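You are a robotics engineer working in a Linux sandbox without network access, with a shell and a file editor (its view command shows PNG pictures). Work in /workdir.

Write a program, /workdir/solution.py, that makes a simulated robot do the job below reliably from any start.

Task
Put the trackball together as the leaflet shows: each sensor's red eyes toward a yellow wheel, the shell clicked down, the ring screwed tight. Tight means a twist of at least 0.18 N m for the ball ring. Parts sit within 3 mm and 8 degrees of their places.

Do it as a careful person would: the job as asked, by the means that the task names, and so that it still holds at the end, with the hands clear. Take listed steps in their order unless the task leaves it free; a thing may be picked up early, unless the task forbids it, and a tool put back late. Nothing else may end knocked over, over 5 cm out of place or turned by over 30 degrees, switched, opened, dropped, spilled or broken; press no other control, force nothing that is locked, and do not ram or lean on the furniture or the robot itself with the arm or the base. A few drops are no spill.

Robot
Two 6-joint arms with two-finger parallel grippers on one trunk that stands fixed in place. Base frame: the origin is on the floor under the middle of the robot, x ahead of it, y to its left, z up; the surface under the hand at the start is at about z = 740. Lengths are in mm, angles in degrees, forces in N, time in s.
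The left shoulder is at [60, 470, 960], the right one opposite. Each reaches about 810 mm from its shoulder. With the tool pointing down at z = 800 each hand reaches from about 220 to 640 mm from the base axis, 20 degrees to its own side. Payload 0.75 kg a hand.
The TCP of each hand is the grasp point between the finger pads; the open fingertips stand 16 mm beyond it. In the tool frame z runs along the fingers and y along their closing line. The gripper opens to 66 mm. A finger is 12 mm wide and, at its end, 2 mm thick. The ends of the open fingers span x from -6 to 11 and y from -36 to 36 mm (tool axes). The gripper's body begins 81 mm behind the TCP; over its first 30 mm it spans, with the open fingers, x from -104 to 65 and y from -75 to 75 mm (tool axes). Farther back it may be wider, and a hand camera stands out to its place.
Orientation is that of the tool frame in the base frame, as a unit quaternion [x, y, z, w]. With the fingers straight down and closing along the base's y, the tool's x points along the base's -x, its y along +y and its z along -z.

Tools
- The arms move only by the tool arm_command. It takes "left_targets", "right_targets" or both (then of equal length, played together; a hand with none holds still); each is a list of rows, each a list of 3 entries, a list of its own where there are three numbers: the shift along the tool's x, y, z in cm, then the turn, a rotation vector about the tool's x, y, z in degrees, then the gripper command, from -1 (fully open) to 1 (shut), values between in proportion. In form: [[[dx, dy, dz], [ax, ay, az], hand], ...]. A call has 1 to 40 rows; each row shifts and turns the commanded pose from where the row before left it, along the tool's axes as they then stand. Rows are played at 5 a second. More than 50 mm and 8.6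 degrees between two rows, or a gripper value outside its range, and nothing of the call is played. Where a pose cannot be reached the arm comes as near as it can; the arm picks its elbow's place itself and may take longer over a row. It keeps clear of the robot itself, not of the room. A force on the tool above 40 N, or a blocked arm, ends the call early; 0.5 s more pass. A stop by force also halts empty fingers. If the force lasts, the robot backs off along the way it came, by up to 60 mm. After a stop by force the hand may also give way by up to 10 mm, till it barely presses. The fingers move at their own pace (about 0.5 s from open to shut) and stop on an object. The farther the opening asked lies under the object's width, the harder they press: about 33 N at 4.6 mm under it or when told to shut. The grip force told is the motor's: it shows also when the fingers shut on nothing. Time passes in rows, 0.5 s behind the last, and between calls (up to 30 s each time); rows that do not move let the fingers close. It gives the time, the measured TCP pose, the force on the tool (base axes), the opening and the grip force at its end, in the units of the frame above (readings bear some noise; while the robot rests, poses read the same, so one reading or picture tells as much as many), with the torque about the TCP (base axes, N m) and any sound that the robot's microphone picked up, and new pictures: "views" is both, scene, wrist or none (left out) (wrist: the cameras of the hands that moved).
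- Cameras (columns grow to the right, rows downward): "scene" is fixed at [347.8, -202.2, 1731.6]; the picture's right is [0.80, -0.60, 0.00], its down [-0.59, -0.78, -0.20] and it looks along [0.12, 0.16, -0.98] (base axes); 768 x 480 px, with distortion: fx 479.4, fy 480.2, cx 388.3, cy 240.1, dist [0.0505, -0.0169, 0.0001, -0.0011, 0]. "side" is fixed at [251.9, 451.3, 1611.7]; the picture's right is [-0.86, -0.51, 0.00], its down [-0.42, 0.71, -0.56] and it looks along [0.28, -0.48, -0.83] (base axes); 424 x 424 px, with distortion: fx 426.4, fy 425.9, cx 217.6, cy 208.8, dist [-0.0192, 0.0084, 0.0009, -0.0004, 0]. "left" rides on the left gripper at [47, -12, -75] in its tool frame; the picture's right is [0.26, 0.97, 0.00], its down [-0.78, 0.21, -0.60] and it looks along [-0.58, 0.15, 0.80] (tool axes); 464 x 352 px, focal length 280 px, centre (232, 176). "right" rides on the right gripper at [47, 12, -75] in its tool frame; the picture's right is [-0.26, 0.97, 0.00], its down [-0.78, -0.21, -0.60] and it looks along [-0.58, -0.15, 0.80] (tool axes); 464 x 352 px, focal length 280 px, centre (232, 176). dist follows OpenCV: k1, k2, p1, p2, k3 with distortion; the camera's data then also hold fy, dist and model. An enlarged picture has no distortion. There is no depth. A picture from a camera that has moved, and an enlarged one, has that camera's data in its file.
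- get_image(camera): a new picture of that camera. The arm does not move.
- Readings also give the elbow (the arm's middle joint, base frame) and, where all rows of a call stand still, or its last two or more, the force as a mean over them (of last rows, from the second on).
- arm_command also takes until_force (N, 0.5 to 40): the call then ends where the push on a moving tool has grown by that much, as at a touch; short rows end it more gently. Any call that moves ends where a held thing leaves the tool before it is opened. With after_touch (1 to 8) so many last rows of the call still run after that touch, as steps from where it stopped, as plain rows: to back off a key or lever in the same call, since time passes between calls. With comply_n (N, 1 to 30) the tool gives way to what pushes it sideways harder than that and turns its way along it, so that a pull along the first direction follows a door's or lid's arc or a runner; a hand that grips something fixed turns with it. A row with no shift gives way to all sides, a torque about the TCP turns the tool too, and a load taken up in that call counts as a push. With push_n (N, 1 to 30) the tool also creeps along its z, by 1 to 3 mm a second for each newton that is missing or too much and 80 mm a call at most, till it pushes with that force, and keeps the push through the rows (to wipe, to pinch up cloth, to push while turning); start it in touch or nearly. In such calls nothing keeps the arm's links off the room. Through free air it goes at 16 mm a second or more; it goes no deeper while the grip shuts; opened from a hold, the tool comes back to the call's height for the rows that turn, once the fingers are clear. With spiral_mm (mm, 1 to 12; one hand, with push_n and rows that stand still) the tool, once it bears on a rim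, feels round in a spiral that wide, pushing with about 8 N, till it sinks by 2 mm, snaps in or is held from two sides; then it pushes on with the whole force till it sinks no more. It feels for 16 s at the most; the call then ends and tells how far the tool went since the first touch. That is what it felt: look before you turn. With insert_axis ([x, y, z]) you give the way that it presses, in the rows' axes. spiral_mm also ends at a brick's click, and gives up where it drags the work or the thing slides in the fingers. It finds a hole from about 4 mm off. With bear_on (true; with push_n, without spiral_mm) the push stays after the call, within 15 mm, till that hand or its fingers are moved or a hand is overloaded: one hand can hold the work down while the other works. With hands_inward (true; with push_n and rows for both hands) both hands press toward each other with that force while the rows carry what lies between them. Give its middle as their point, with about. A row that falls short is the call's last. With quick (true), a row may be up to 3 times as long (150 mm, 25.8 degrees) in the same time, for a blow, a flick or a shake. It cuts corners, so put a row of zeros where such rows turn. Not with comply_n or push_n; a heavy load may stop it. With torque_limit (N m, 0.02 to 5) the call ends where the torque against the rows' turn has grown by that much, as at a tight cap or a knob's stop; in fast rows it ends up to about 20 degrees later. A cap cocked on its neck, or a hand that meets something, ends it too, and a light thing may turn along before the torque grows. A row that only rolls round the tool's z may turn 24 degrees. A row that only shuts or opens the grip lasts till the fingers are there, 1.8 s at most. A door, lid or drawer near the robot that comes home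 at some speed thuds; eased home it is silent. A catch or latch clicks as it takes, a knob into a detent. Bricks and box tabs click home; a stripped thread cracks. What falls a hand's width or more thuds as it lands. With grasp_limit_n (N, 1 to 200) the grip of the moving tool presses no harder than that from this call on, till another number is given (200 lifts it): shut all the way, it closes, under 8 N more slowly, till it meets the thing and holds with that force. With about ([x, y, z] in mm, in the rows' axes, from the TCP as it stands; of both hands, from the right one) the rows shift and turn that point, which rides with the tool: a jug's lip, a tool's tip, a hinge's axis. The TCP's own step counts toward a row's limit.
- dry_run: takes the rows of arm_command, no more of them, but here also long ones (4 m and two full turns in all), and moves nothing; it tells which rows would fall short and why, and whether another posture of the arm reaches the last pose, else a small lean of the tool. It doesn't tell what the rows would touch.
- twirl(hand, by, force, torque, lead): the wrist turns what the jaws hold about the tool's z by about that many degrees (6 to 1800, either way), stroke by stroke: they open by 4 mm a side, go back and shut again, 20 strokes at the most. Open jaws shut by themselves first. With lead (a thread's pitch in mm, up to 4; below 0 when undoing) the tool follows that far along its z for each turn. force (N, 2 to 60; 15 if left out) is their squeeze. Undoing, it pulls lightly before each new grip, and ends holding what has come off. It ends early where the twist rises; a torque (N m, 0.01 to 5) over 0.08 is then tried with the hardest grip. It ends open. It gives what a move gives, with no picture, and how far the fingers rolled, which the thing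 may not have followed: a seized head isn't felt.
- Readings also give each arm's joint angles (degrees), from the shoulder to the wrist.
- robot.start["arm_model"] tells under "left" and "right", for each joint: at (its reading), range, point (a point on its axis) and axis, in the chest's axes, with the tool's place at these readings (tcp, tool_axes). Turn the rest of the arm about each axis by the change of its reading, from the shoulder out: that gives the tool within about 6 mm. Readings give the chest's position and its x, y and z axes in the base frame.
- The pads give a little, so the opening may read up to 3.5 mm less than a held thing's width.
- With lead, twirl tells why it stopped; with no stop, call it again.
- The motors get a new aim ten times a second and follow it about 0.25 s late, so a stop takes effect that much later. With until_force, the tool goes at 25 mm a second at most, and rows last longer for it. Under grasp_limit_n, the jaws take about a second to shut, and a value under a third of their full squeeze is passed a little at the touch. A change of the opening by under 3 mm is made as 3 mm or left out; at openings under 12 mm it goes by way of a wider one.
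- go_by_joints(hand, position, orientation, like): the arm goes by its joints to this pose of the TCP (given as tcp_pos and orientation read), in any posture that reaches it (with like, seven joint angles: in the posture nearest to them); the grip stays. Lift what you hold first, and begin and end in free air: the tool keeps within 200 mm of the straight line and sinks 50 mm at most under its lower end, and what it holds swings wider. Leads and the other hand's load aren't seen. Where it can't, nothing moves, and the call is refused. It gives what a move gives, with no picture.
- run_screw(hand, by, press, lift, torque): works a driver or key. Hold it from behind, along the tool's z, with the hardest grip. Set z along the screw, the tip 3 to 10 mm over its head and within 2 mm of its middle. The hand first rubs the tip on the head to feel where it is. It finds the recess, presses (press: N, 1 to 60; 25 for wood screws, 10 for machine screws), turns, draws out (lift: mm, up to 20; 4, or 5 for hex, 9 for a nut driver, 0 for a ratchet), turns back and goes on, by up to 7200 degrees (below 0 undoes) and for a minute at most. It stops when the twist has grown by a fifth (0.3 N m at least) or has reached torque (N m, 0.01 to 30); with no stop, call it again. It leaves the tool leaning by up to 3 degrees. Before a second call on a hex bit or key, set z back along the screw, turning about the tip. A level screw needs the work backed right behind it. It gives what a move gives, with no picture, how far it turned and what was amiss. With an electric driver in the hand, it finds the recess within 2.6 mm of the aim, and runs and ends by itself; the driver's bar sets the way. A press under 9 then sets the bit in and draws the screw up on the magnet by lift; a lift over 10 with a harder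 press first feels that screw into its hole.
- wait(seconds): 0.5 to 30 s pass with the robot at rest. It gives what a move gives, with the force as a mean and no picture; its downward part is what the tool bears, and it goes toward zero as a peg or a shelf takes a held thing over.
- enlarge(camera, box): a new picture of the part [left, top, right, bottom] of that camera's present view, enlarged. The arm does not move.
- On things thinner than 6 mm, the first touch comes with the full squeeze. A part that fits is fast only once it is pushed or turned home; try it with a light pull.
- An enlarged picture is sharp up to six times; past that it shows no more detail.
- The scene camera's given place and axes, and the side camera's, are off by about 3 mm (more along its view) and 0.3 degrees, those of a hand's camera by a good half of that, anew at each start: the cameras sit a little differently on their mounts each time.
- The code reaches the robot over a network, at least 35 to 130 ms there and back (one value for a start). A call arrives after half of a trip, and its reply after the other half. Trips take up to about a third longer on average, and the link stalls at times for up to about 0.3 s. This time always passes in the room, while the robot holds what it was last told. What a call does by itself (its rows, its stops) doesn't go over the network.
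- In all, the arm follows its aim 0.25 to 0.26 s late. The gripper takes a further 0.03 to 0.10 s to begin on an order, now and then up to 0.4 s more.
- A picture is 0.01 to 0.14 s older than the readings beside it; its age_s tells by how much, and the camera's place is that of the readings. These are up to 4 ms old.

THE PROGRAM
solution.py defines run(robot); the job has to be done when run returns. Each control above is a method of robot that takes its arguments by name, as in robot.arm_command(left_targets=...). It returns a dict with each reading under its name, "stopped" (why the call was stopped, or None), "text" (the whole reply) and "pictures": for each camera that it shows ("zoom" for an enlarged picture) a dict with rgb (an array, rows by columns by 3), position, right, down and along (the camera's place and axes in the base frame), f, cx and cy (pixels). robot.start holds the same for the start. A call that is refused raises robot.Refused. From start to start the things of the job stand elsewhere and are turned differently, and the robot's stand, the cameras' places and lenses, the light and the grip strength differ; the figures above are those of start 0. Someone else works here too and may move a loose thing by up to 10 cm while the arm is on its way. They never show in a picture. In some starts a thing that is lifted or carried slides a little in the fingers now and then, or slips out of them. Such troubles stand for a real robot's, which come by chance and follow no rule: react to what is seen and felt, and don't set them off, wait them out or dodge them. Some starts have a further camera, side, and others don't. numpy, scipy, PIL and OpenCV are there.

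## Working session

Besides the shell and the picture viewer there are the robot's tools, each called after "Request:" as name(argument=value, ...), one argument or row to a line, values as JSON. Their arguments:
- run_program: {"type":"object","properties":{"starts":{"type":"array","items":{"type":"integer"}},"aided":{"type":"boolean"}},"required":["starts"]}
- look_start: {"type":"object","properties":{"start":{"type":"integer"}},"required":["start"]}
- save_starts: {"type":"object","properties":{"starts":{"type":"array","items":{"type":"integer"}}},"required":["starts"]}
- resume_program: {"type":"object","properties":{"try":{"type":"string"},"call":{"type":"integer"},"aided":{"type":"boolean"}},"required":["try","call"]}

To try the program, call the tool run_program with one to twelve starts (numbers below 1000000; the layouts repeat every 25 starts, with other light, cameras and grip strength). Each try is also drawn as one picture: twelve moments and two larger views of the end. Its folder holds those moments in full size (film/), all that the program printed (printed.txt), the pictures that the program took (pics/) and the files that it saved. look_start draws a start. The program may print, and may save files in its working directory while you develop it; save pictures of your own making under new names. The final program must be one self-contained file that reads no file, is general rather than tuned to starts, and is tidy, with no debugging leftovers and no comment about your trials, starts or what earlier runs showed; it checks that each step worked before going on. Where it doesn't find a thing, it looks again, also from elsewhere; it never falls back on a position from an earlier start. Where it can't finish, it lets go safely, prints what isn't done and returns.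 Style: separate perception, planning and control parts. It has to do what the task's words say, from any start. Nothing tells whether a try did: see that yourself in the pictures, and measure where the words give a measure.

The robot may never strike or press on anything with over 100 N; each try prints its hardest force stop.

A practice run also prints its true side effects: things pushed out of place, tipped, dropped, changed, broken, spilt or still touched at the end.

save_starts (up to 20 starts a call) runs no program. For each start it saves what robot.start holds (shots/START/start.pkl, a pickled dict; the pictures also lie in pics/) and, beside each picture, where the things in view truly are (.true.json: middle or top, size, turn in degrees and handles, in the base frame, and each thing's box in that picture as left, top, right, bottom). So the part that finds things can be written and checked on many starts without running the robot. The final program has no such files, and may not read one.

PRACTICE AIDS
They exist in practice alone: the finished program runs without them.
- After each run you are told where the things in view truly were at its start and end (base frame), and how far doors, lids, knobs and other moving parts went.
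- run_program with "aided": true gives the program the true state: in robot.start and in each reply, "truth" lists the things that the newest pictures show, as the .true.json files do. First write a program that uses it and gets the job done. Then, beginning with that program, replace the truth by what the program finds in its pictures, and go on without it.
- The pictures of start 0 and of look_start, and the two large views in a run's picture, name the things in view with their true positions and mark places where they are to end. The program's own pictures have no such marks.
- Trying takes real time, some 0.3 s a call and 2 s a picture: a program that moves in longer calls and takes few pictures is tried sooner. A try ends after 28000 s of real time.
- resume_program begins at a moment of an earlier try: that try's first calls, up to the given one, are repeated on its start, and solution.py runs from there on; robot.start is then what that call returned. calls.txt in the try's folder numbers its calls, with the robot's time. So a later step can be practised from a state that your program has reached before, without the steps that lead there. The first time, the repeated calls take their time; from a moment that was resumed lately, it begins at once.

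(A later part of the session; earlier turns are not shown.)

```bash
cd /workdir; cat src/34_survey* src/35_detect* src/36_handcam* src/38_bench*
```

```text
# ----------------------------------------------------------------------------- perception: the table from above

TABLE_XS, TABLE_YS = (176, 720), (-520, 540)


def table_views(robot, camera="scene", detail=1.4):
    """Enlarged pictures that cover the table with about so many pixels to the millimetre."""
    whole = View(robot.start["pictures"][camera])
    pixels = whole.project(grid(TABLE_XS, TABLE_YS, TABLE, 20.0))
    pixels = pixels[whole.inside(pixels)]
    size = whole.size * min(1.0, whole.scale((450, 0, TABLE)) / detail)
    views = []
    for top in covering(pixels[:, 1], size[1], whole.size[1]):
        band = pixels[(pixels[:, 1] >= top) & (pixels[:, 1] <= top + size[1])]
        for left in covering(band[:, 0], size[0], whole.size[0]):
            box = np.r_[left, top, left + size[0], top + size[1]].round().astype(int).tolist()
            views.append(View(robot.enlarge(camera=camera, box=box)["pictures"]["zoom"]))
    return views


def covering(values, length, limit):
    """Where the fewest overlapping stretches of that length begin that cover the values."""
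    low, high = values.min(), max(values.max() - length, values.min())
    return np.clip(np.linspace(low, high, int(np.ceil((high - low) / (0.95 * length))) + 1), 0, limit - length)


class Map:
    """The table from straight above, a pixel to the millimetre; tones are log colours relative to the bare table."""

    HEIGHT = TABLE + 12

    def __init__(self, views):
        self.views = views
        xs, ys = np.meshgrid(np.arange(*TABLE_XS), np.arange(*TABLE_YS), indexing="ij")
        points = np.stack([xs, ys, np.full(xs.shape, self.HEIGHT)], -1)
        log, depth = np.zeros(points.shape, np.float32), np.zeros(xs.shape)
        for view in views:
            pixels = view.project(points)
            inside = np.minimum(pixels + 1, view.size - pixels).min(-1)
            tile = np.log(sample(view.rgb, pixels).astype(np.float32) + DARK_LEVEL)
            shared = (inside > 1) & (depth > 1)
            if shared.sum() > 200:
                tile += np.median(log[shared] - tile[shared], 0)
            log[inside > depth] = tile[inside > depth]
            depth = np.maximum(depth, inside)
        self.seen = depth > 0
        self.tones = (log - self.bare_table(log)) * self.seen[..., None]
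        self.cues = colour_cues(self.tones)

    def cue(self, name, height, blur):
        """A cue where it belongs if it lies at that height over the table."""
        x, y, z = self.views[0].frame[:3, 3] - (TABLE_XS[0], TABLE_YS[0], 0)
        scale = (z - TABLE - height) / (z - self.HEIGHT)
        warp = np.array([[scale, 0, y * (1 - scale)], [0, scale, x * (1 - scale)]])
        return cv2.GaussianBlur(cv2.warpAffine(self.cues[name], warp, self.seen.shape[::-1]), (0, 0), blur)

    def view_of(self, point):
        return max(self.views, key=lambda view: np.minimum(view.project(point), view.size - view.project(point)).min())

    def erase(self, thing, values):
        """Set cues to these values where a thing has been found."""
        eye, corners = self.views[0].frame[:3, 3], apply(thing.frame, thing.shape.corners)
        points = eye + (corners - eye) * (eye[2] - self.HEIGHT) / np.maximum(eye[2] - corners[:, 2:], 20)
        outline = cv2.convexHull((points[:, 1::-1] - (TABLE_YS[0], TABLE_XS[0])).round().astype(np.int32))
        for name, value in values.items():
            cv2.fillConvexPoly(self.cues[name], outline, value)
            cv2.polylines(self.cues[name], [outline], True, value, 15 if thing.shape is LEAFLET else 4)

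    def bare_table(self, log):
        """The table's log colour, filled in smoothly under the things on it."""
        small, seen = log[::8, ::8], self.seen[::8, ::8]
        table = np.median(small[seen], 0) * np.ones_like(small)
        for blur, band in ((20, 0.3), (12, 0.2), (7, 0.14), (5, 0.1), (4, 0.1)):
            miss = small - table
            tint = np.linalg.norm(miss - miss.mean(-1, keepdims=True), axis=-1)
            weight = (seen * np.exp(-(miss.mean(-1) / band) ** 2 - (tint / 0.035) ** 2))[..., None].astype(np.float32)
            table = table + cv2.GaussianBlur(weight * miss, (0, 0), blur) / (cv2.GaussianBlur(weight, (0, 0), blur)[..., None] + 0.03)
        return cv2.resize(table, log.shape[1::-1])
# ----------------------------------------------------------------------------- perception: finding the things

def ramp(values, zero, one):
    return np.clip((values - zero) / (one - zero), 0, 1)


def colour_cues(tones):
    """For each kind of surface, how much every pixel of a map looks like it."""
    light, warm = tones.mean(-1), tones[..., 0] - tones[..., 2]
    green = tones[..., 1] - (tones[..., 0] + tones[..., 2]) / 2
    plain = ramp(np.abs(warm), 0.26, 0.14) * ramp(np.abs(green), 0.15, 0.08)
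    blue = ramp(warm, -0.3, -0.42) * ramp(green, 0.015, -0.015) * ramp(light, -0.05, -0.2)
    return {"dark": ramp(light, -0.55, -0.8) * plain,
            "grey": ramp(light, -0.06, -0.22) * plain,
            "dim": ramp(light, -0.06, -0.22),
            "white": ramp(light, 0.0, 0.1) * plain,
            "cream": ramp(light, 0.08, 0.2) * plain,
            "sky": ramp(warm, -0.14, -0.26) * (1 - blue),
            "blue": blue,
            "red": ramp(warm, 0.3, 0.7) * ramp(green, -0.15, -0.35),
            "yellow": cv2.dilate(ramp(warm, 0.2, 0.55) * ramp(green, -0.05, 0.05), np.ones((3, 3))),
            "green": cv2.dilate(ramp(green, 0.08, 0.22) * ramp(warm, 0.2, 0.0), np.ones((3, 3)))}


def border(half_x, half_y, count=5):
    along = np.linspace(-0.9, 0.9, count)
    return np.r_[spots(along * half_x, (-half_y, half_y)), spots((-half_x, half_x), along * half_y)]


def holder_marks(half_width):
    return [("sky", 8, border(half_width - 7, 76, 7)), ("sky", 8, border(40, 40, 3)), ("-sky", 10, border(half_width + 8, 96, 7))]


HOLDERS = (ROLLER_HOLDER, SHELL_HOLDER)
FACING_THE_ROBOT = (*HOLDERS, LEAFLET)

# What a thing shows from above: a cue (with "-", its absence), its height over the table, and where it shows.
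MARKS = {
    BASE: [("grey", 9, border(49, 62)), ("grey", 8, spots((-35, 35), (-30, 5, 50))), ("-grey", 8, border(62, 75)),
           ("green", 10, spots((-37, -14, 14, 37), (-50,))), ("white", 20, np.array([(-26, 8), (-5, -14), (11, 34.6)]))],
    SHELL: [("cream", 36, border(49, 62)), ("cream", 36, circle(30, 8) + (0, NECK)), ("-cream", 36, border(66, 79)),
            ("-cream", 39, spots((-35, -15, 15, 35), (-49,))), ("-cream", 40, circle(12, 6) + (0, NECK))],
    BALL: [("red", 30, circle(14, 8)), ("red", 30, circle(6, 3)), ("-red", 30, circle(25, 8))],
    RING: [("blue", 19, circle(21.5, 12)), ("-blue", 19, circle(8, 4)), ("-blue", 15, circle(34, 8))],
    ENCODER: [("dark", 15, spots((-4, 2, 8, 14), (-2, 2))), ("yellow", 17, spots((-21,), (-6, 0, 6))),
              ("-dark", 15, spots((-2, 5, 12), (-11, 11)))],
    IDLER: [("white", 12, spots((-7, 0, 7), (-2, 2))), ("-white", 12, spots((-7, 0, 7), (-8, 8))),
            ("dim", 12, spots((-14,), (-1.5, 1.5))), ("dim", 12, spots((14,), (-1.5, 1.5))), ("-sky", 12, spots((-14, 14), (0,)))],
    SENSOR: [("green", 24, spots((0,), (-9, -3, 3, 9))), ("-green", 24, circle(22, 8))],
    ROLLER_HOLDER: holder_marks(85),
    SHELL_HOLDER: holder_marks(110),
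    LEAFLET: [("cream", 12, spots(np.arange(-200, 201, 20), (7,))), ("-cream", 0, spots(np.arange(-200, 201, 20), (-9,))),
              ("-cream", 12, spots((-222, 222), (7,)))],
}


def candidates(chart, shape, count):
    """The places where the map looks most like the shape's marks: (score, x, y, yaw), the best first."""
    size = np.abs(shape.corners[:, :2]).max()
    step, pad = (1, 40) if size < 27 else (3, 240)
    layers = [np.pad(chart.cue(name.strip("-"), height, 0.5 * step + 0.3), pad) for name, height, _ in MARKS[shape]]
    rows, columns = chart.seen.shape
    best, best_yaw = 0.0, 0.0
    for yaw in np.arange(*((-135, -45) if shape in FACING_THE_ROBOT else (-180, 180)), np.clip(250 // size, 2, 10)):
        score = 1.0
        for layer, (name, _, points) in zip(layers, MARKS[shape]):
            offsets = np.round(points @ turn(Z * yaw)[:2, :2].T).astype(int) + pad
            share = sum(layer[i:i + rows:step, j:j + columns:step] for i, j in offsets) / len(offsets)
            score = score * (1 - share if name[0] == "-" else share)
        best, best_yaw = np.maximum(best, score), np.where(score > best, yaw, best_yaw)
    peaks = np.argwhere((best == ndimage.maximum_filter(best, int(max(size, 20) / step))) & (best > 0.01))
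    found = []
    for i, j in sorted(peaks.tolist(), key=lambda peak: -best[tuple(peak)]):
        x, y = TABLE_XS[0] + i * step, TABLE_YS[0] + j * step
        if len(found) < count and all(np.hypot(x - other[1], y - other[2]) > 10 for other in found):
            found.append((best[i, j], x, y, best_yaw[i, j]))
    return found


# The kinds of things in the order in which they are sought: name, how many at most, least score, origin over the support.
KINDS = {SHELL: ("shell", 1, 0.45, 0), BASE: ("base", 1, 0.15, 0), LEAFLET: ("leaflet", 1, 0.3, 0),
         ROLLER_HOLDER: ("roller holder", 1, 0.5, 0), SHELL_HOLDER: ("shell holder", 1, 0.25, 0),
         BALL: ("ball", 1, 0.4, 19), RING: ("ring", 1, 0.5, 0), ENCODER: ("encoder roller", 2, 0.55, 8),
         SENSOR: ("sensor", 2, 0.5, 12), IDLER: ("idler roller", 3, 0.2, 6)}


def support(things, x, y):
    """The height of the table or holder under a point."""
    on_holder = any(t.shape in HOLDERS and t.shape.clearance(apply(inv(t.frame), [(x, y, t.place[2] + 5)]))[0] < 0 for t in things)
    return TABLE + 10 * on_holder


def things_on(chart):
    """All things that a map shows, each fitted to the picture that shows it best."""
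    things = []
    for shape, (name, count, least, rise) in KINDS.items():
        for score, x, y, yaw in candidates(chart, shape, count):
            if score < least:
                break
            view = chart.view_of((x, y, TABLE))
            height = support(things, x, y) if shape not in (*HOLDERS, BASE, LEAFLET, SHELL) else TABLE + 8 * (shape is SHELL)
            frame = flat(x, y, height + rise, yaw)
            if shape not in (LEAFLET, SENSOR):
                others = [t.body for t in things if t.shape is SHELL and shape in HOLDERS]
                frame = find_shape(view, shape, [frame], others, radius=9, slack=(20, 20, 0.1, 0.1, 0.1, 5)).frame
            things.append(Thing(shape, frame))
            things[-1].score = score  #dev
            chart.erase(things[-1], {"sky": 0.0} if shape in HOLDERS else dict.fromkeys(chart.cues, 0.0) | {"sky": 0.6})
    return things


def is_new(thing, known):
    return all(other.shape is not thing.shape or gap(other.frame, thing.frame)[0] > 20 for other in known)
# ----------------------------------------------------------------------------- perception: the hand's camera

def hand_view(arm, points=None, margin=0.0):
    """A picture from the hand; with points, enlarged to hold them and a margin in mm around them."""
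    frame = arm.hand @ arm.mount
    if points is None:
        return View(arm.robot.get_image(camera=arm.side)["pictures"][arm.side], frame)
    whole = View(arm.robot.start["pictures"][arm.side], frame)
    pixels, pad = whole.project(points), margin * whole.scale(np.mean(points, 0))
    low, high = np.clip([pixels.min(0) - pad, pixels.max(0) + pad], 0, whole.size)
    half = np.clip(((high - low) / whole.size).max(), 1 / 6, 1) * whole.size / 2
    middle = np.clip((low + high) / 2, half, whole.size - half)
    box = np.r_[middle - half, middle + half].round().astype(int).tolist()
    return View(arm.robot.enlarge(camera=arm.side, box=box)["pictures"]["zoom"], frame)


def view_of(arm, thing, margin):
    return hand_view(arm, apply(thing.frame, thing.shape.corners), margin)


def own_fingers(arm):
    return [(fingers(arm.opening), arm.hand)]


def calibrate_mount(arm):
    """Find how the camera sits by the look of the fingers at two openings; returns whether that worked."""
    seen, slack = [], (3, 3, 3, 0.15, 0.15, 0.15)
    for opening in (16.0, 50.0):
        arm.grip(opening)
        seen.append((View(hand_view(arm).picture, arm.mount), fingers(arm.opening)))
    guesses = [find_shape(view, shape, [np.eye(4)], radius=5.0, slack=slack).frame for view, shape in seen]
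    best = max((fit_shapes(seen, guess, reaches=(6, 4, 3), slack=slack) for guess in guesses), key=lambda fit: fit.score)
    log('mount', arm.side, '%.2f' % best.score, rel(np.eye(4), best.frame))  #dev
    if best.score > 0.55:
        arm.mount = inv(best.frame) @ arm.mount
    return best.score > 0.55


def turned(spins, pitches=(0,)):
    return [pose(rotation=turn(Z * spin) @ turn(Y * pitch)) for spin in spins for pitch in pitches]


# The ways in which a thing may lie when only its level pose is known.
LIES = {ENCODER: turned((-6, 6), (-12, 6, 22)), IDLER: turned((-12, 0, 12), (-22, 0, 22)), SENSOR: turned((-8, 8, 172, 188)),
        SHELL: turned((-3, 3)), BASE: turned((-4, 4)), BALL: [], RING: turned(range(0, 360, 60), (17,))}
ROUND_ABOUT = {ENCODER: X, IDLER: X, RING: Z}
LEAST_SCORE = 0.45


def level(frame):
    return flat(*frame[:3, 3], heading(frame[:3, 0]))


def steadied(shape, frame, before):
    """The frame without any turn that the shape's roundness hides."""
    if shape not in ROUND_ABOUT:
        return frame
    axis = ROUND_ABOUT[shape]
    return pose(frame[:3, 3], turn_between(before[:3, :3] @ axis, frame[:3, :3] @ axis) @ before[:3, :3])


def rough_guesses(thing):
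    return [thing.frame] + [level(thing.frame) @ lie for lie in LIES[thing.shape]]


def locate(view, shape, guesses, others, radius, swing=False):
    """Where a view shows the shape, at most about radius mm from one of the guesses; None if it doesn't."""
    slack = (20, 20, 20) + (0.1 if shape is BALL else 10,) * 3
    fits = [find_shape(view, shape, guesses, others, radius, slack, swing)]
    if shape is SENSOR:
        fits.append(fit_shape([view], shape, fits[0].frame @ turned([180])[0], others, reaches=(5, 3, 3)))
    likenesses = [likeness(view, shape, fit.frame, others) for fit in fits]
    fit, alike = max(zip(fits, likenesses), key=lambda pair: pair[0].score + pair[1])
    note(view, shape, guesses, others, fit, radius, swing, ' '.join('s%.2f l%.2f' % (f.score, l) for f, l in zip(fits, likenesses)))  #dev
    if fit.score < LEAST_SCORE or fit.count < 25 or alike < 0.0:
        return None
    return steadied(shape, fit.frame, guesses[0])
# ----------------------------------------------------------------------------- perception: what is known of the bench

class Seat:
    def __init__(self, shape, frame):
        self.shape, self.frame, self.filled = shape, frame, False

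    def holds(self, frame):
        """Whether a part with this pose in the base's frame sits in the seat."""
        miss = inv(self.frame) @ frame
        log('   seat miss', rel(self.frame, frame))  #dev
        if self.shape is RING:
            return np.linalg.norm(miss[:2, 3]) < 1.6 and -RING_TRAVEL - 1.5 < miss[2, 3] < 1.3 and angle(miss[:3, 2], Z) < 4
        askew = 0.0 if self.shape is BALL else angle(miss[:3, 0] * (np.sign(miss[0, 0]) if self.shape is IDLER else 1), X)
        return np.linalg.norm(miss[:3, 3]) < 2.7 and askew < 6 and (self.shape is not SENSOR or angle(miss[:3, 2], Z) < 6)


class Bench:
    """The base with its seats in the leaflet's order, and the other things on the table."""

    def __init__(self):
        self.base, self.things, self.inspected, self.tight = None, [], False, False
        self.inner = [Seat(ENCODER, frame) for frame in ENCODER_SEATS] + [Seat(IDLER, IDLER_SEAT)]
        self.inner += [Seat(SENSOR, frame) for frame in SENSOR_SEATS]
        self.shell, self.ball, self.ring = Seat(SHELL, SHELL_SEAT), Seat(BALL, BALL_SEAT), Seat(RING, RING_SEAT)
        self.seats = self.inner + [self.shell, self.ball, self.ring]

    @property
    def empty(self):
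        return [seat for seat in self.seats if not seat.filled]

    @property
    def neck(self):
        return apply(self.base.frame, (0, NECK, 0))

    def part_in(self, seat):
        return Thing(seat.shape, self.base.frame @ seat.frame)

    def loose(self, shape):
        return [thing for thing in self.things if thing.shape is shape]

    def bodies(self, *without):
        """All that stands on the table, less the given things and the parts in the given seats."""
        things = [thing for thing in (*self.things, self.base) if thing not in without]
        return [thing.body for thing in things + [self.part_in(s) for s in self.seats if s.filled and s not in without]]

    def account_for(self, seat, frame):
        """Note a part that is seen at this pose as being in the seat, or else as loose."""
        seat.filled = seat.holds(inv(self.base.frame) @ frame)
        if not seat.filled:
            self.things.append(Thing(seat.shape, frame))

    def covers_base(self, thing):
        return self.base is not None and np.linalg.norm((thing.place - self.base.place)[:2]) < 70

    def wanted(self, found, held):
        """The kinds of things of which a survey has found fewer than the job still needs."""
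        needed = [seat.shape for seat in self.empty] + [SHELL if self.shell.filled else BASE]
        at_hand = [thing.shape for thing in (*found, *held)]
        at_hand += [BASE for thing in found if thing.shape is SHELL and self.covers_base(thing)]
        return {shape for shape in needed if at_hand.count(shape) < needed.count(shape)}

    def renew(self, found):
        """Take over what a survey has found."""
        mark = next((thing for thing in found if thing.shape is (SHELL if self.shell.filled else BASE)), None)
        if mark is not None:
            self.base = Thing(BASE, flat(*mark.place[:2], TABLE, heading(mark.frame[:3, 0])))
        self.things = [thing for thing in found if thing is not mark]
```

```bash
cd /workdir; cat src/40_chain* src/45_room* src/50_grips* src/52_lanes*
```

```text
# ----------------------------------------------------------------------------- planning: the arm's kinematics

JOINTS = [0, 1, 3, 4, 5, 6]
WRIST_REACH = 592.0


class Chain:
    """Kinematics of one arm up to the point between its fingertips, with joint angles in degrees."""

    def __init__(self, model, chest):
        self.rest = np.array(model["at"], float)[JOINTS]
        self.limits = np.array(model["range"], float)[JOINTS]
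        self.points = apply(chest, np.array(model["point"], float)[JOINTS])
        self.axes = unit(np.array(model["axis"], float)[JOINTS]) @ chest[:3, :3].T
        self.tool = chest @ pose(model["tcp"], Rotation.from_matrix(np.array(model["tool_axes"]).T).as_matrix()) @ TIP

    def links(self, joints):
        """The tool's pose, and each joint's point and axis."""
        rotation, shift, points, axes = np.eye(3), np.zeros(3), [], []
        for point, axis, change in zip(self.points, self.axes, joints - self.rest):
            points.append(rotation @ point + shift)
            axes.append(rotation @ axis)
            rotation = rotation @ turn(axis * change)
            shift = points[-1] - rotation @ point
        return pose(shift, rotation) @ self.tool, np.array(points), np.array(axes)

    def forward(self, joints):
        return self.links(joints)[0]

    def jacobian(self, joints):
        """The tool's pose, and its shift (mm) and turn (degrees) per degree of each joint."""
        tool, points, axes = self.links(joints)
        return tool, np.r_[np.radians(np.cross(axes, tool[:3, 3] - points)).T, axes.T]

    def inverse(self, target, joints):
        """Joint angles near the given ones that reach the target, or None."""
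        joints = np.array(joints, float)
        for _ in range(25):
            tool, jacobian = self.jacobian(joints)
            error = np.r_[target[:3, 3] - tool[:3, 3], turn_of(target[:3, :3] @ tool[:3, :3].T)]
            if np.abs(error).max() < 0.002:
                return joints
            step = np.linalg.solve(jacobian.T @ jacobian + 1e-5 * np.eye(6), jacobian.T @ error)
            joints += step / max(1.0, np.abs(step).max() / 25)
        return None

    def wrist(self, target):
        """Where the wrist is, from the shoulder, with the hand at the target."""
        return apply(target, apply(inv(self.tool), self.points[4])) - self.points[1]

    def stretch(self, target):
        """A cost of coming near the end of the arm's reach."""
        length = np.linalg.norm(self.wrist(target))
        return max(0.0, length - (WRIST_REACH - 22)) if length < WRIST_REACH else np.inf

    def works_at(self, *targets):
        """Whether the arm reaches all targets without its last joint coming near a limit or unwinding."""
        postures = [self.reach(target) for target in targets]
        if any(joints is None for joints in postures):
            return False
        rolls = np.array(postures)[:, 5]
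        return np.abs(rolls).max() < 164 and np.ptp(rolls) < 90

    def reach(self, target):
        """Joint angles, elbow up and well within the limits, that reach the target, or None."""
        wrist = self.wrist(target)
        if np.linalg.norm(wrist) > WRIST_REACH:
            return None
        seed = np.array([-heading(wrist), 35.0, 75.0, 0.0, 60.0, 0.0])
        rest = self.forward(seed)[:3, :3].T @ target[:3, :3]
        seed[5] = np.sign(self.axes[5] @ self.tool[:3, 2]) * heading(rest[:2, 0] + [rest[1, 1], -rest[0, 1]])
        joints = self.inverse(target, seed)
        if joints is None:
            return None
        joints[5] = wrap(joints[5])
        roomy = (joints > self.limits[:, 0] + 7).all() and (joints < self.limits[:, 1] - 7).all()
        return joints if roomy and joints[4] > 12 and abs(joints[3]) < 85 else None

    def leaning(self, target):
        """The target, leaned away from the shoulder no more than it takes to reach it, or None."""
        across = unit(np.cross(target[:3, 3] - self.points[1], Z))
        for lean in range(0, 61, 3):
            hand = pose(target[:3, 3], turn(across * lean) @ target[:3, :3])
            if self.reach(hand) is not None:
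                return hand
        return None
# ----------------------------------------------------------------------------- planning: room for the hand

def finger_points():
    """Points over one finger whose gripping face lies at y = 0."""
    rings = []
    for height in np.r_[0:24:2.0, 24:81:7.0]:
        xs, ys = (-5 - 0.37 * height, 5 + 0.2 * height), (0.09 * height, 2 + 0.445 * height)
        ring = grid(xs, ys, -height, 2.5 if height < 24 else 8.0)
        rings.append(ring[np.isin(ring[:, 0], xs) | np.isin(ring[:, 1], ys)])
    return np.concatenate(rings)


FINGER_POINTS = finger_points()
BODY_POINTS = np.concatenate([grid((-107, 63), (-75, 75), z, 15.0) for z in (-99, -129)] + [grid((25, 85), (-45, 45), -82, 15.0)])


def room(hand, opening, bodies, reach=25.0):
    """How far the fingers, and how far the gripper's body, keep from the table, the robot's deck and the bodies."""
    side, bodies = FINGER_POINTS + Y * opening / 2, [*bodies, (DECK, np.eye(4))]
    return [distance(apply(hand, points), bodies, reach) for points in (np.r_[side, side * [1, -1, 1]], BODY_POINTS)]


def distance(points, bodies, reach=25.0):
    least = min(reach, points[:, 2].min() - TABLE)
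    for shape, frame in bodies:
        local = apply(inv(frame), points)
        local = local[((local > shape.corners.min(0) - least) & (local < shape.corners.max(0) + least)).all(1)]
        if len(local):
            least = min(least, shape.clearance(local).min())
        if least < 0:
            break
    return least
# ----------------------------------------------------------------------------- planning: grips

class Handling:
    """How a kind of thing is gripped and seated. Grips and turns are lists of (cost, pose in the thing's frame).

    Turns leave the thing as good as it was; twists are turns that it makes by itself as the fingers close.
    The fingertips are clear of it at clear mm over their grip. It is let go drop mm over its seat, after being
    lined up entry mm higher.
    """

    def __init__(self, width, openings, grips, turns=None, twists=None, clear=12.0, entry=10.5, drop=0.0):
        self.width, self.openings, self.grips = width, openings, sorted(grips, key=cost_of)
        self.turns = turns or [(0.0, np.eye(4))]
        self.twists = twists or self.turns
        self.clear, self.entry, self.drop = clear, entry, drop

    def holds(self, opening):
        return self.width - 4.0 < opening < self.width + 1.2


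def cost_of(option):
    return option[0]


def either_way(*sizes):
    return [0] + [side * size for size in sizes for side in SIDES]


def grips_at(point, depth, spins, pitches, cost=0.0, frame=np.eye(4)):
    """Grips from above with the fingertips so deep beyond a point, pitched about their closing line."""
    return [(cost + 0.7 * abs(pitch), frame @ pose(point, turn(Z * spin) @ turn(Y * pitch) @ DOWN) @ pose(Z * depth))
            for spin in spins for pitch in pitches]


def roller_grips(middle, shifts):
    return [grip for shift, depth in itertools.product(shifts, (4.0, 2.5))
            for grip in grips_at((middle + shift, 0, 0), depth, (0, 180), either_way(12, 24), abs(shift) + 7 * (4 - depth))]


def endwise(length):
    grips = [grip for shift in either_way(2.5) for grip in grips_at((0, shift, 0), 2.5, (90, 270), (0,), 2 * abs(shift))]
    return Handling(length, (length + 13, length + 8), grips, rolls(either_way(12, 24, 36)))


def rolls(angles, spins=(0,)):
    return [(0.6 * abs(roll), pose(rotation=turn(Z * spin) @ turn(X * roll))) for roll in angles for spin in spins]


def free(frames):
    return [(0.0, frame) for frame in frames]


def handles(width, places, spins, depths):
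    """Parts of the base, each given by a seat and a place along it, by which the base can be dragged."""
    grips = [grip for (seat, x), depth in itertools.product(places, depths)
             for grip in grips_at((x, 0, -depth), 0.0, spins, either_way(10, 18, 24, 30, 36), 3 * (depths[0] - depth), seat)]
    return Handling(width, (width + 13, width + 9), grips)


HANDLINGS = {
    ENCODER: Handling(12.0, (24, 20, 17), roller_grips(4.75, either_way(5)), rolls(either_way(10, 20, 30, 40))),
    IDLER: Handling(12.0, (24, 20, 17), roller_grips(0, (0,)), rolls(either_way(10, 20, 30, 40), (0, 180))),
    SENSOR: Handling(24.0, (36, 32), grips_at((0, 0, 5), 4.0, (0, 180), either_way(8, 16, 24, 32)),
                     twists=rolls(either_way(5, 10)), clear=13.0, entry=11.5),
    SHELL: Handling(45.4, (58, 54), grips_at((0, NECK, 28.1), 0.0, range(0, 360, 30), (0,))
                    + grips_at((0, NECK, 28.8), 0.0, range(0, 360, 30), either_way(8, 15)[1:]), clear=7.0, entry=8.0),
    BALL: Handling(38.1, (54, 47), grips_at((0, 0, 0), 4.0, (0,), (0,)), free(turned(range(0, 360, 30), either_way(12, 24, 36))),
                   clear=14.0, entry=8.5, drop=14.5),
    RING: Handling(53.2, (66, 61), grips_at((0, 0, 3), 0.0, (0,), either_way(12, 24)), free(turned(range(0, 360, 20))),
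                   clear=10.0, entry=6.0),
}
HANDLES = [handles(12.7, [(IDLER_SEAT, -16.3), (IDLER_SEAT, 16.3)] + [(seat, 24.8) for seat in ENCODER_SEATS], (0, 180), (6, 3)),
           handles(7.65, [(IDLER_SEAT, -16.3), (IDLER_SEAT, 16.3)] + [(seat, 24.8) for seat in ENCODER_SEATS], (90, 270), (6, 3)),
           handles(40.2, [(IDLER_SEAT, 0.0)], (90, 270), (6, 3)),
           handles(30.2, [(seat, -0.5) for seat in SENSOR_SEATS], (0, 180), (8.5,))]
BY_THE_WHEEL = Handling(20.0, (32, 27), grips_at((-21.2, 0, 0), 4.0, (0, 180), either_way(12, 24)), rolls(either_way(10, 20, 30)), clear=16.0)
MAKESHIFTS = {ENCODER: [endwise(51.1), BY_THE_WHEEL], IDLER: [endwise(34.7)]}
RESTS_ON_THE_TABLE = (ENCODER, IDLER, SHELL, RING)
DETOUR = 70.0

Stance = collections.namedtuple("Stance", "cost hand opening")
Pick = collections.namedtuple("Pick", "cost arm thing handling grip offset opening progress")


def above(hand, height):
    """The hand drawn back upward in the plane of its fingers."""
    return shifted(hand, unit(Z - hand[2, 1] * hand[:3, 1]) * height)


def best_stance(arm, options, handling, bodies, limit=np.inf):
    """The cheapest of the (cost, hand) options that is in reach and leaves room for the fingers, or None."""
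    best = None
    strained = [(cost + 0.3 * angle(hand[:3, 2], -Z) + arm.chain.stretch(hand), hand) for cost, hand in options]
    for cost, hand in sorted(strained, key=cost_of):
        if cost >= limit:
            break
        if not arm.chain.works_at(hand, above(hand, 35)) or room(above(hand, 1.5), handling.width, bodies)[0] < -0.5:
            continue
        for rank, opening in enumerate(handling.openings):
            tips, body = np.min([room(above(hand, height), opening, bodies) for height in (1.5, 10)], 0)
            total = cost + 6 * rank + 4 * max(0, 3.5 - tips) ** 2 + max(0, 20 - body)
            if tips > -0.8 and body > 5 and total < limit:
                best, limit = Stance(total, hand, opening), total
    return best


def plan_seating(arm, goal, grip, bodies, limit=np.inf, keenness=0.0):
    """How to stand the hand to let go of a part, held in this grip, at its goal; keenness is against turning the hand."""
    handling, now = HANDLINGS[goal.shape], arm.hand
    hands = [(2 * cost, shifted(goal.frame, Z * handling.drop) @ spin @ grip) for cost, spin in handling.turns]
    return best_stance(arm, [(cost + keenness * gap(now, hand)[1], hand) for cost, hand in hands], handling, bodies, limit)


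def plan_pick(arm, thing, handling, bodies, onward, dislike):
    """The cheapest way to take a thing, or None.

    onward(grip, limit) gives the cost of going on with a grip and how far, from 0 to 1, that gets the thing;
    dislike(hand) gives a further cost of the hand's pose.
    """
    best, limit = None, np.inf
    for cost, grip in handling.grips:
        hands = [(extra, thing.frame @ twist @ grip) for extra, twist in handling.twists]
        stance = best_stance(arm, [(extra + dislike(hand), hand) for extra, hand in hands], handling, bodies, limit - cost)
        if stance is not None:
            further, progress = onward(grip, limit - cost - stance.cost)
            if cost + stance.cost + further < limit:
                limit = cost + stance.cost + further
                best = Pick(limit, arm, thing, handling, grip, inv(thing.frame) @ stance.hand, stance.opening, progress)
    return best


def plan_fetch(arm, part, bench, seat, dislike):
    """How to take a part for a seat, if need be by way of a free spot on the table; with no seat, only for that spot."""
    bodies = bench.bodies(part)
    detour = DETOUR if part.shape in RESTS_ON_THE_TABLE else np.inf

    def onward(grip, limit):
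        stance = seat and plan_seating(arm, bench.part_in(seat), grip, bodies, min(limit, detour))
        return (stance.cost, 1) if stance else (detour, 0)

    picks = [plan_pick(arm, part, HANDLINGS[part.shape], bodies, onward, dislike)]
    if not (picks[0] and picks[0].cost < detour):
        picks += [plan_pick(arm, part, makeshift, bodies, lambda grip, limit: (detour + 10, 0), dislike)
                  for makeshift in MAKESHIFTS.get(part.shape, ())]
    return cheapest(picks)


def plan_glimpse(arm, thing):
    """A grip that heeds no other thing, from over which the thing can be looked at."""
    return plan_pick(arm, thing, HANDLINGS[thing.shape], [], lambda grip, limit: (0.0, 0), lambda hand: 0.0)


def cheapest(plans):
    return min(filter(None, plans), key=cost_of, default=None)


def plan_screw_grip(arm, bench, height):
    """The hand, turned as it is now, with its last joint's axis on the neck's and the fingertips at that height."""
    axes = inv(bench.base.frame)[:3, :3] @ arm.hand[:3, :3]
    return bench.base.frame @ pose((0, NECK, height), turn_between(axes[:, 2], -Z) @ axes) @ pose(X * TIP[0, 3])
# ----------------------------------------------------------------------------- planning: ways and spots on the table

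WORK_SPOT = np.array([295.0, 35.0, TABLE])
BASE_RIM = np.r_[grid((-55, 55), (-67, -67), 0, 6.0), grid((-55, 55), (67, 67), 0, 6.0),
                 grid((-55, -55), (-67, 67), 0, 6.0), grid((55, 55), (-67, 67), 0, 6.0)]


class Floor:
    """How far each point of the table lies from the nearest body and from the table's near edge."""

    def __init__(self, bodies):
        bare = np.ones((np.ptp(TABLE_XS), np.ptp(TABLE_YS)), np.uint8)
        bare[0] = 0
        for shape, frame in bodies:
            cv2.fillConvexPoly(bare, cv2.convexHull(self.cells(apply(frame, shape.corners))[:, ::-1].copy()), 0)
        self.distance = cv2.distanceTransform(bare, cv2.DIST_L2, 5)

    @staticmethod
    def cells(points):
        return (points[..., :2] - (TABLE_XS[0], TABLE_YS[0])).round().astype(np.int32)

    def clearance(self, points):
        cells = np.clip(self.cells(points), 0, np.array(self.distance.shape) - 1)
        return self.distance[cells[..., 0], cells[..., 1]]


def plan_lane(bench):
    """Shifts, 20 mm or so apart, that slide the base past the other things to where both arms reach all of it."""
    floor, rim = Floor([thing.body for thing in bench.things]), apply(bench.base.frame, BASE_RIM)
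    lanes = []
    for aside in grid((-10, 10), (-20, 20), 0, 15.0):
        goal = (WORK_SPOT + aside - bench.neck) * [1, 1, 0]
        count = int(np.linalg.norm(goal) / 20) + 2
        shares = np.arange(1, count + 1) / count
        for corner, swerve in itertools.product((0.15, 0.35, 0.6), either_way(10, 20, 35, 50, 70)):
            lane = np.outer(shares, goal) + np.outer(np.interp(shares, (0, corner, 1), (0, swerve, 0)), unit(np.cross(Z, goal)))
            clearance = floor.clearance(rim + lane[:, None]).min(1)
            lanes.append((np.linalg.norm(aside) + 0.5 * abs(swerve) / np.sqrt(corner) + (np.maximum(16 - clearance, 0) ** 2).sum(), lane))
    return min(lanes, key=cost_of)[1]


def in_the_way(bench, lane):
    """The rollers that the base would run into along a lane."""
    rim = apply(bench.base.frame, BASE_RIM)
    rollers = bench.loose(ENCODER) + bench.loose(IDLER)
    floors = [Floor([roller.body]) for roller in rollers]
    return [roller for roller, floor in zip(rollers, floors)
            if floor.clearance(rim + lane[:, None]).min() < min(3.0, floor.clearance(rim).min() - 1)]


def plan_drag(arm, bench, lane, dislike):
    """How to take hold of the base so that the arm can follow all of the lane, or else a good part of it."""
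    def onward(grip, limit):
        start = bench.base.frame @ grip
        for progress in (1.0, 0.6, 0.35):
            middle, end = (shifted(start, lane[int(share * progress * (len(lane) - 1))]) for share in (0.5, 1))
            if arm.chain.works_at(start, middle, end, above(end, 35)) and room(end, 26, [])[1] > 10:
                return 50 * (1 - progress), progress
        return np.inf, 0

    return cheapest(plan_pick(arm, bench.base, handle, bench.bodies(), onward, dislike) for handle in HANDLES)


def plan_laying_down(arm, bench):
    """How to stand the hand so that its load lies on a free spot of the table, or None."""
    shape, hold = arm.load.body
    size = np.linalg.norm(shape.corners[:, :2], axis=1).max()
    places = grid((220, 440), (arm.sign * 170, arm.sign * 400), TABLE - shape.corners[:, 2].min(), 10.0)
    cramp = np.maximum(size + 30 - Floor(bench.bodies()).clearance(places), 0)
    place = places[np.argmin(10 * cramp + np.linalg.norm(places[:, :2] - (300, arm.sign * 240), axis=1))]
    options = [(0.0, flat(*place, yaw) @ inv(hold)) for yaw in range(0, 360, 30)]
    options = [(cost, shifted(hand, 2 * Z)) for cost, hand in options]
    return best_stance(arm, options, arm.handling, bench.bodies())
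```

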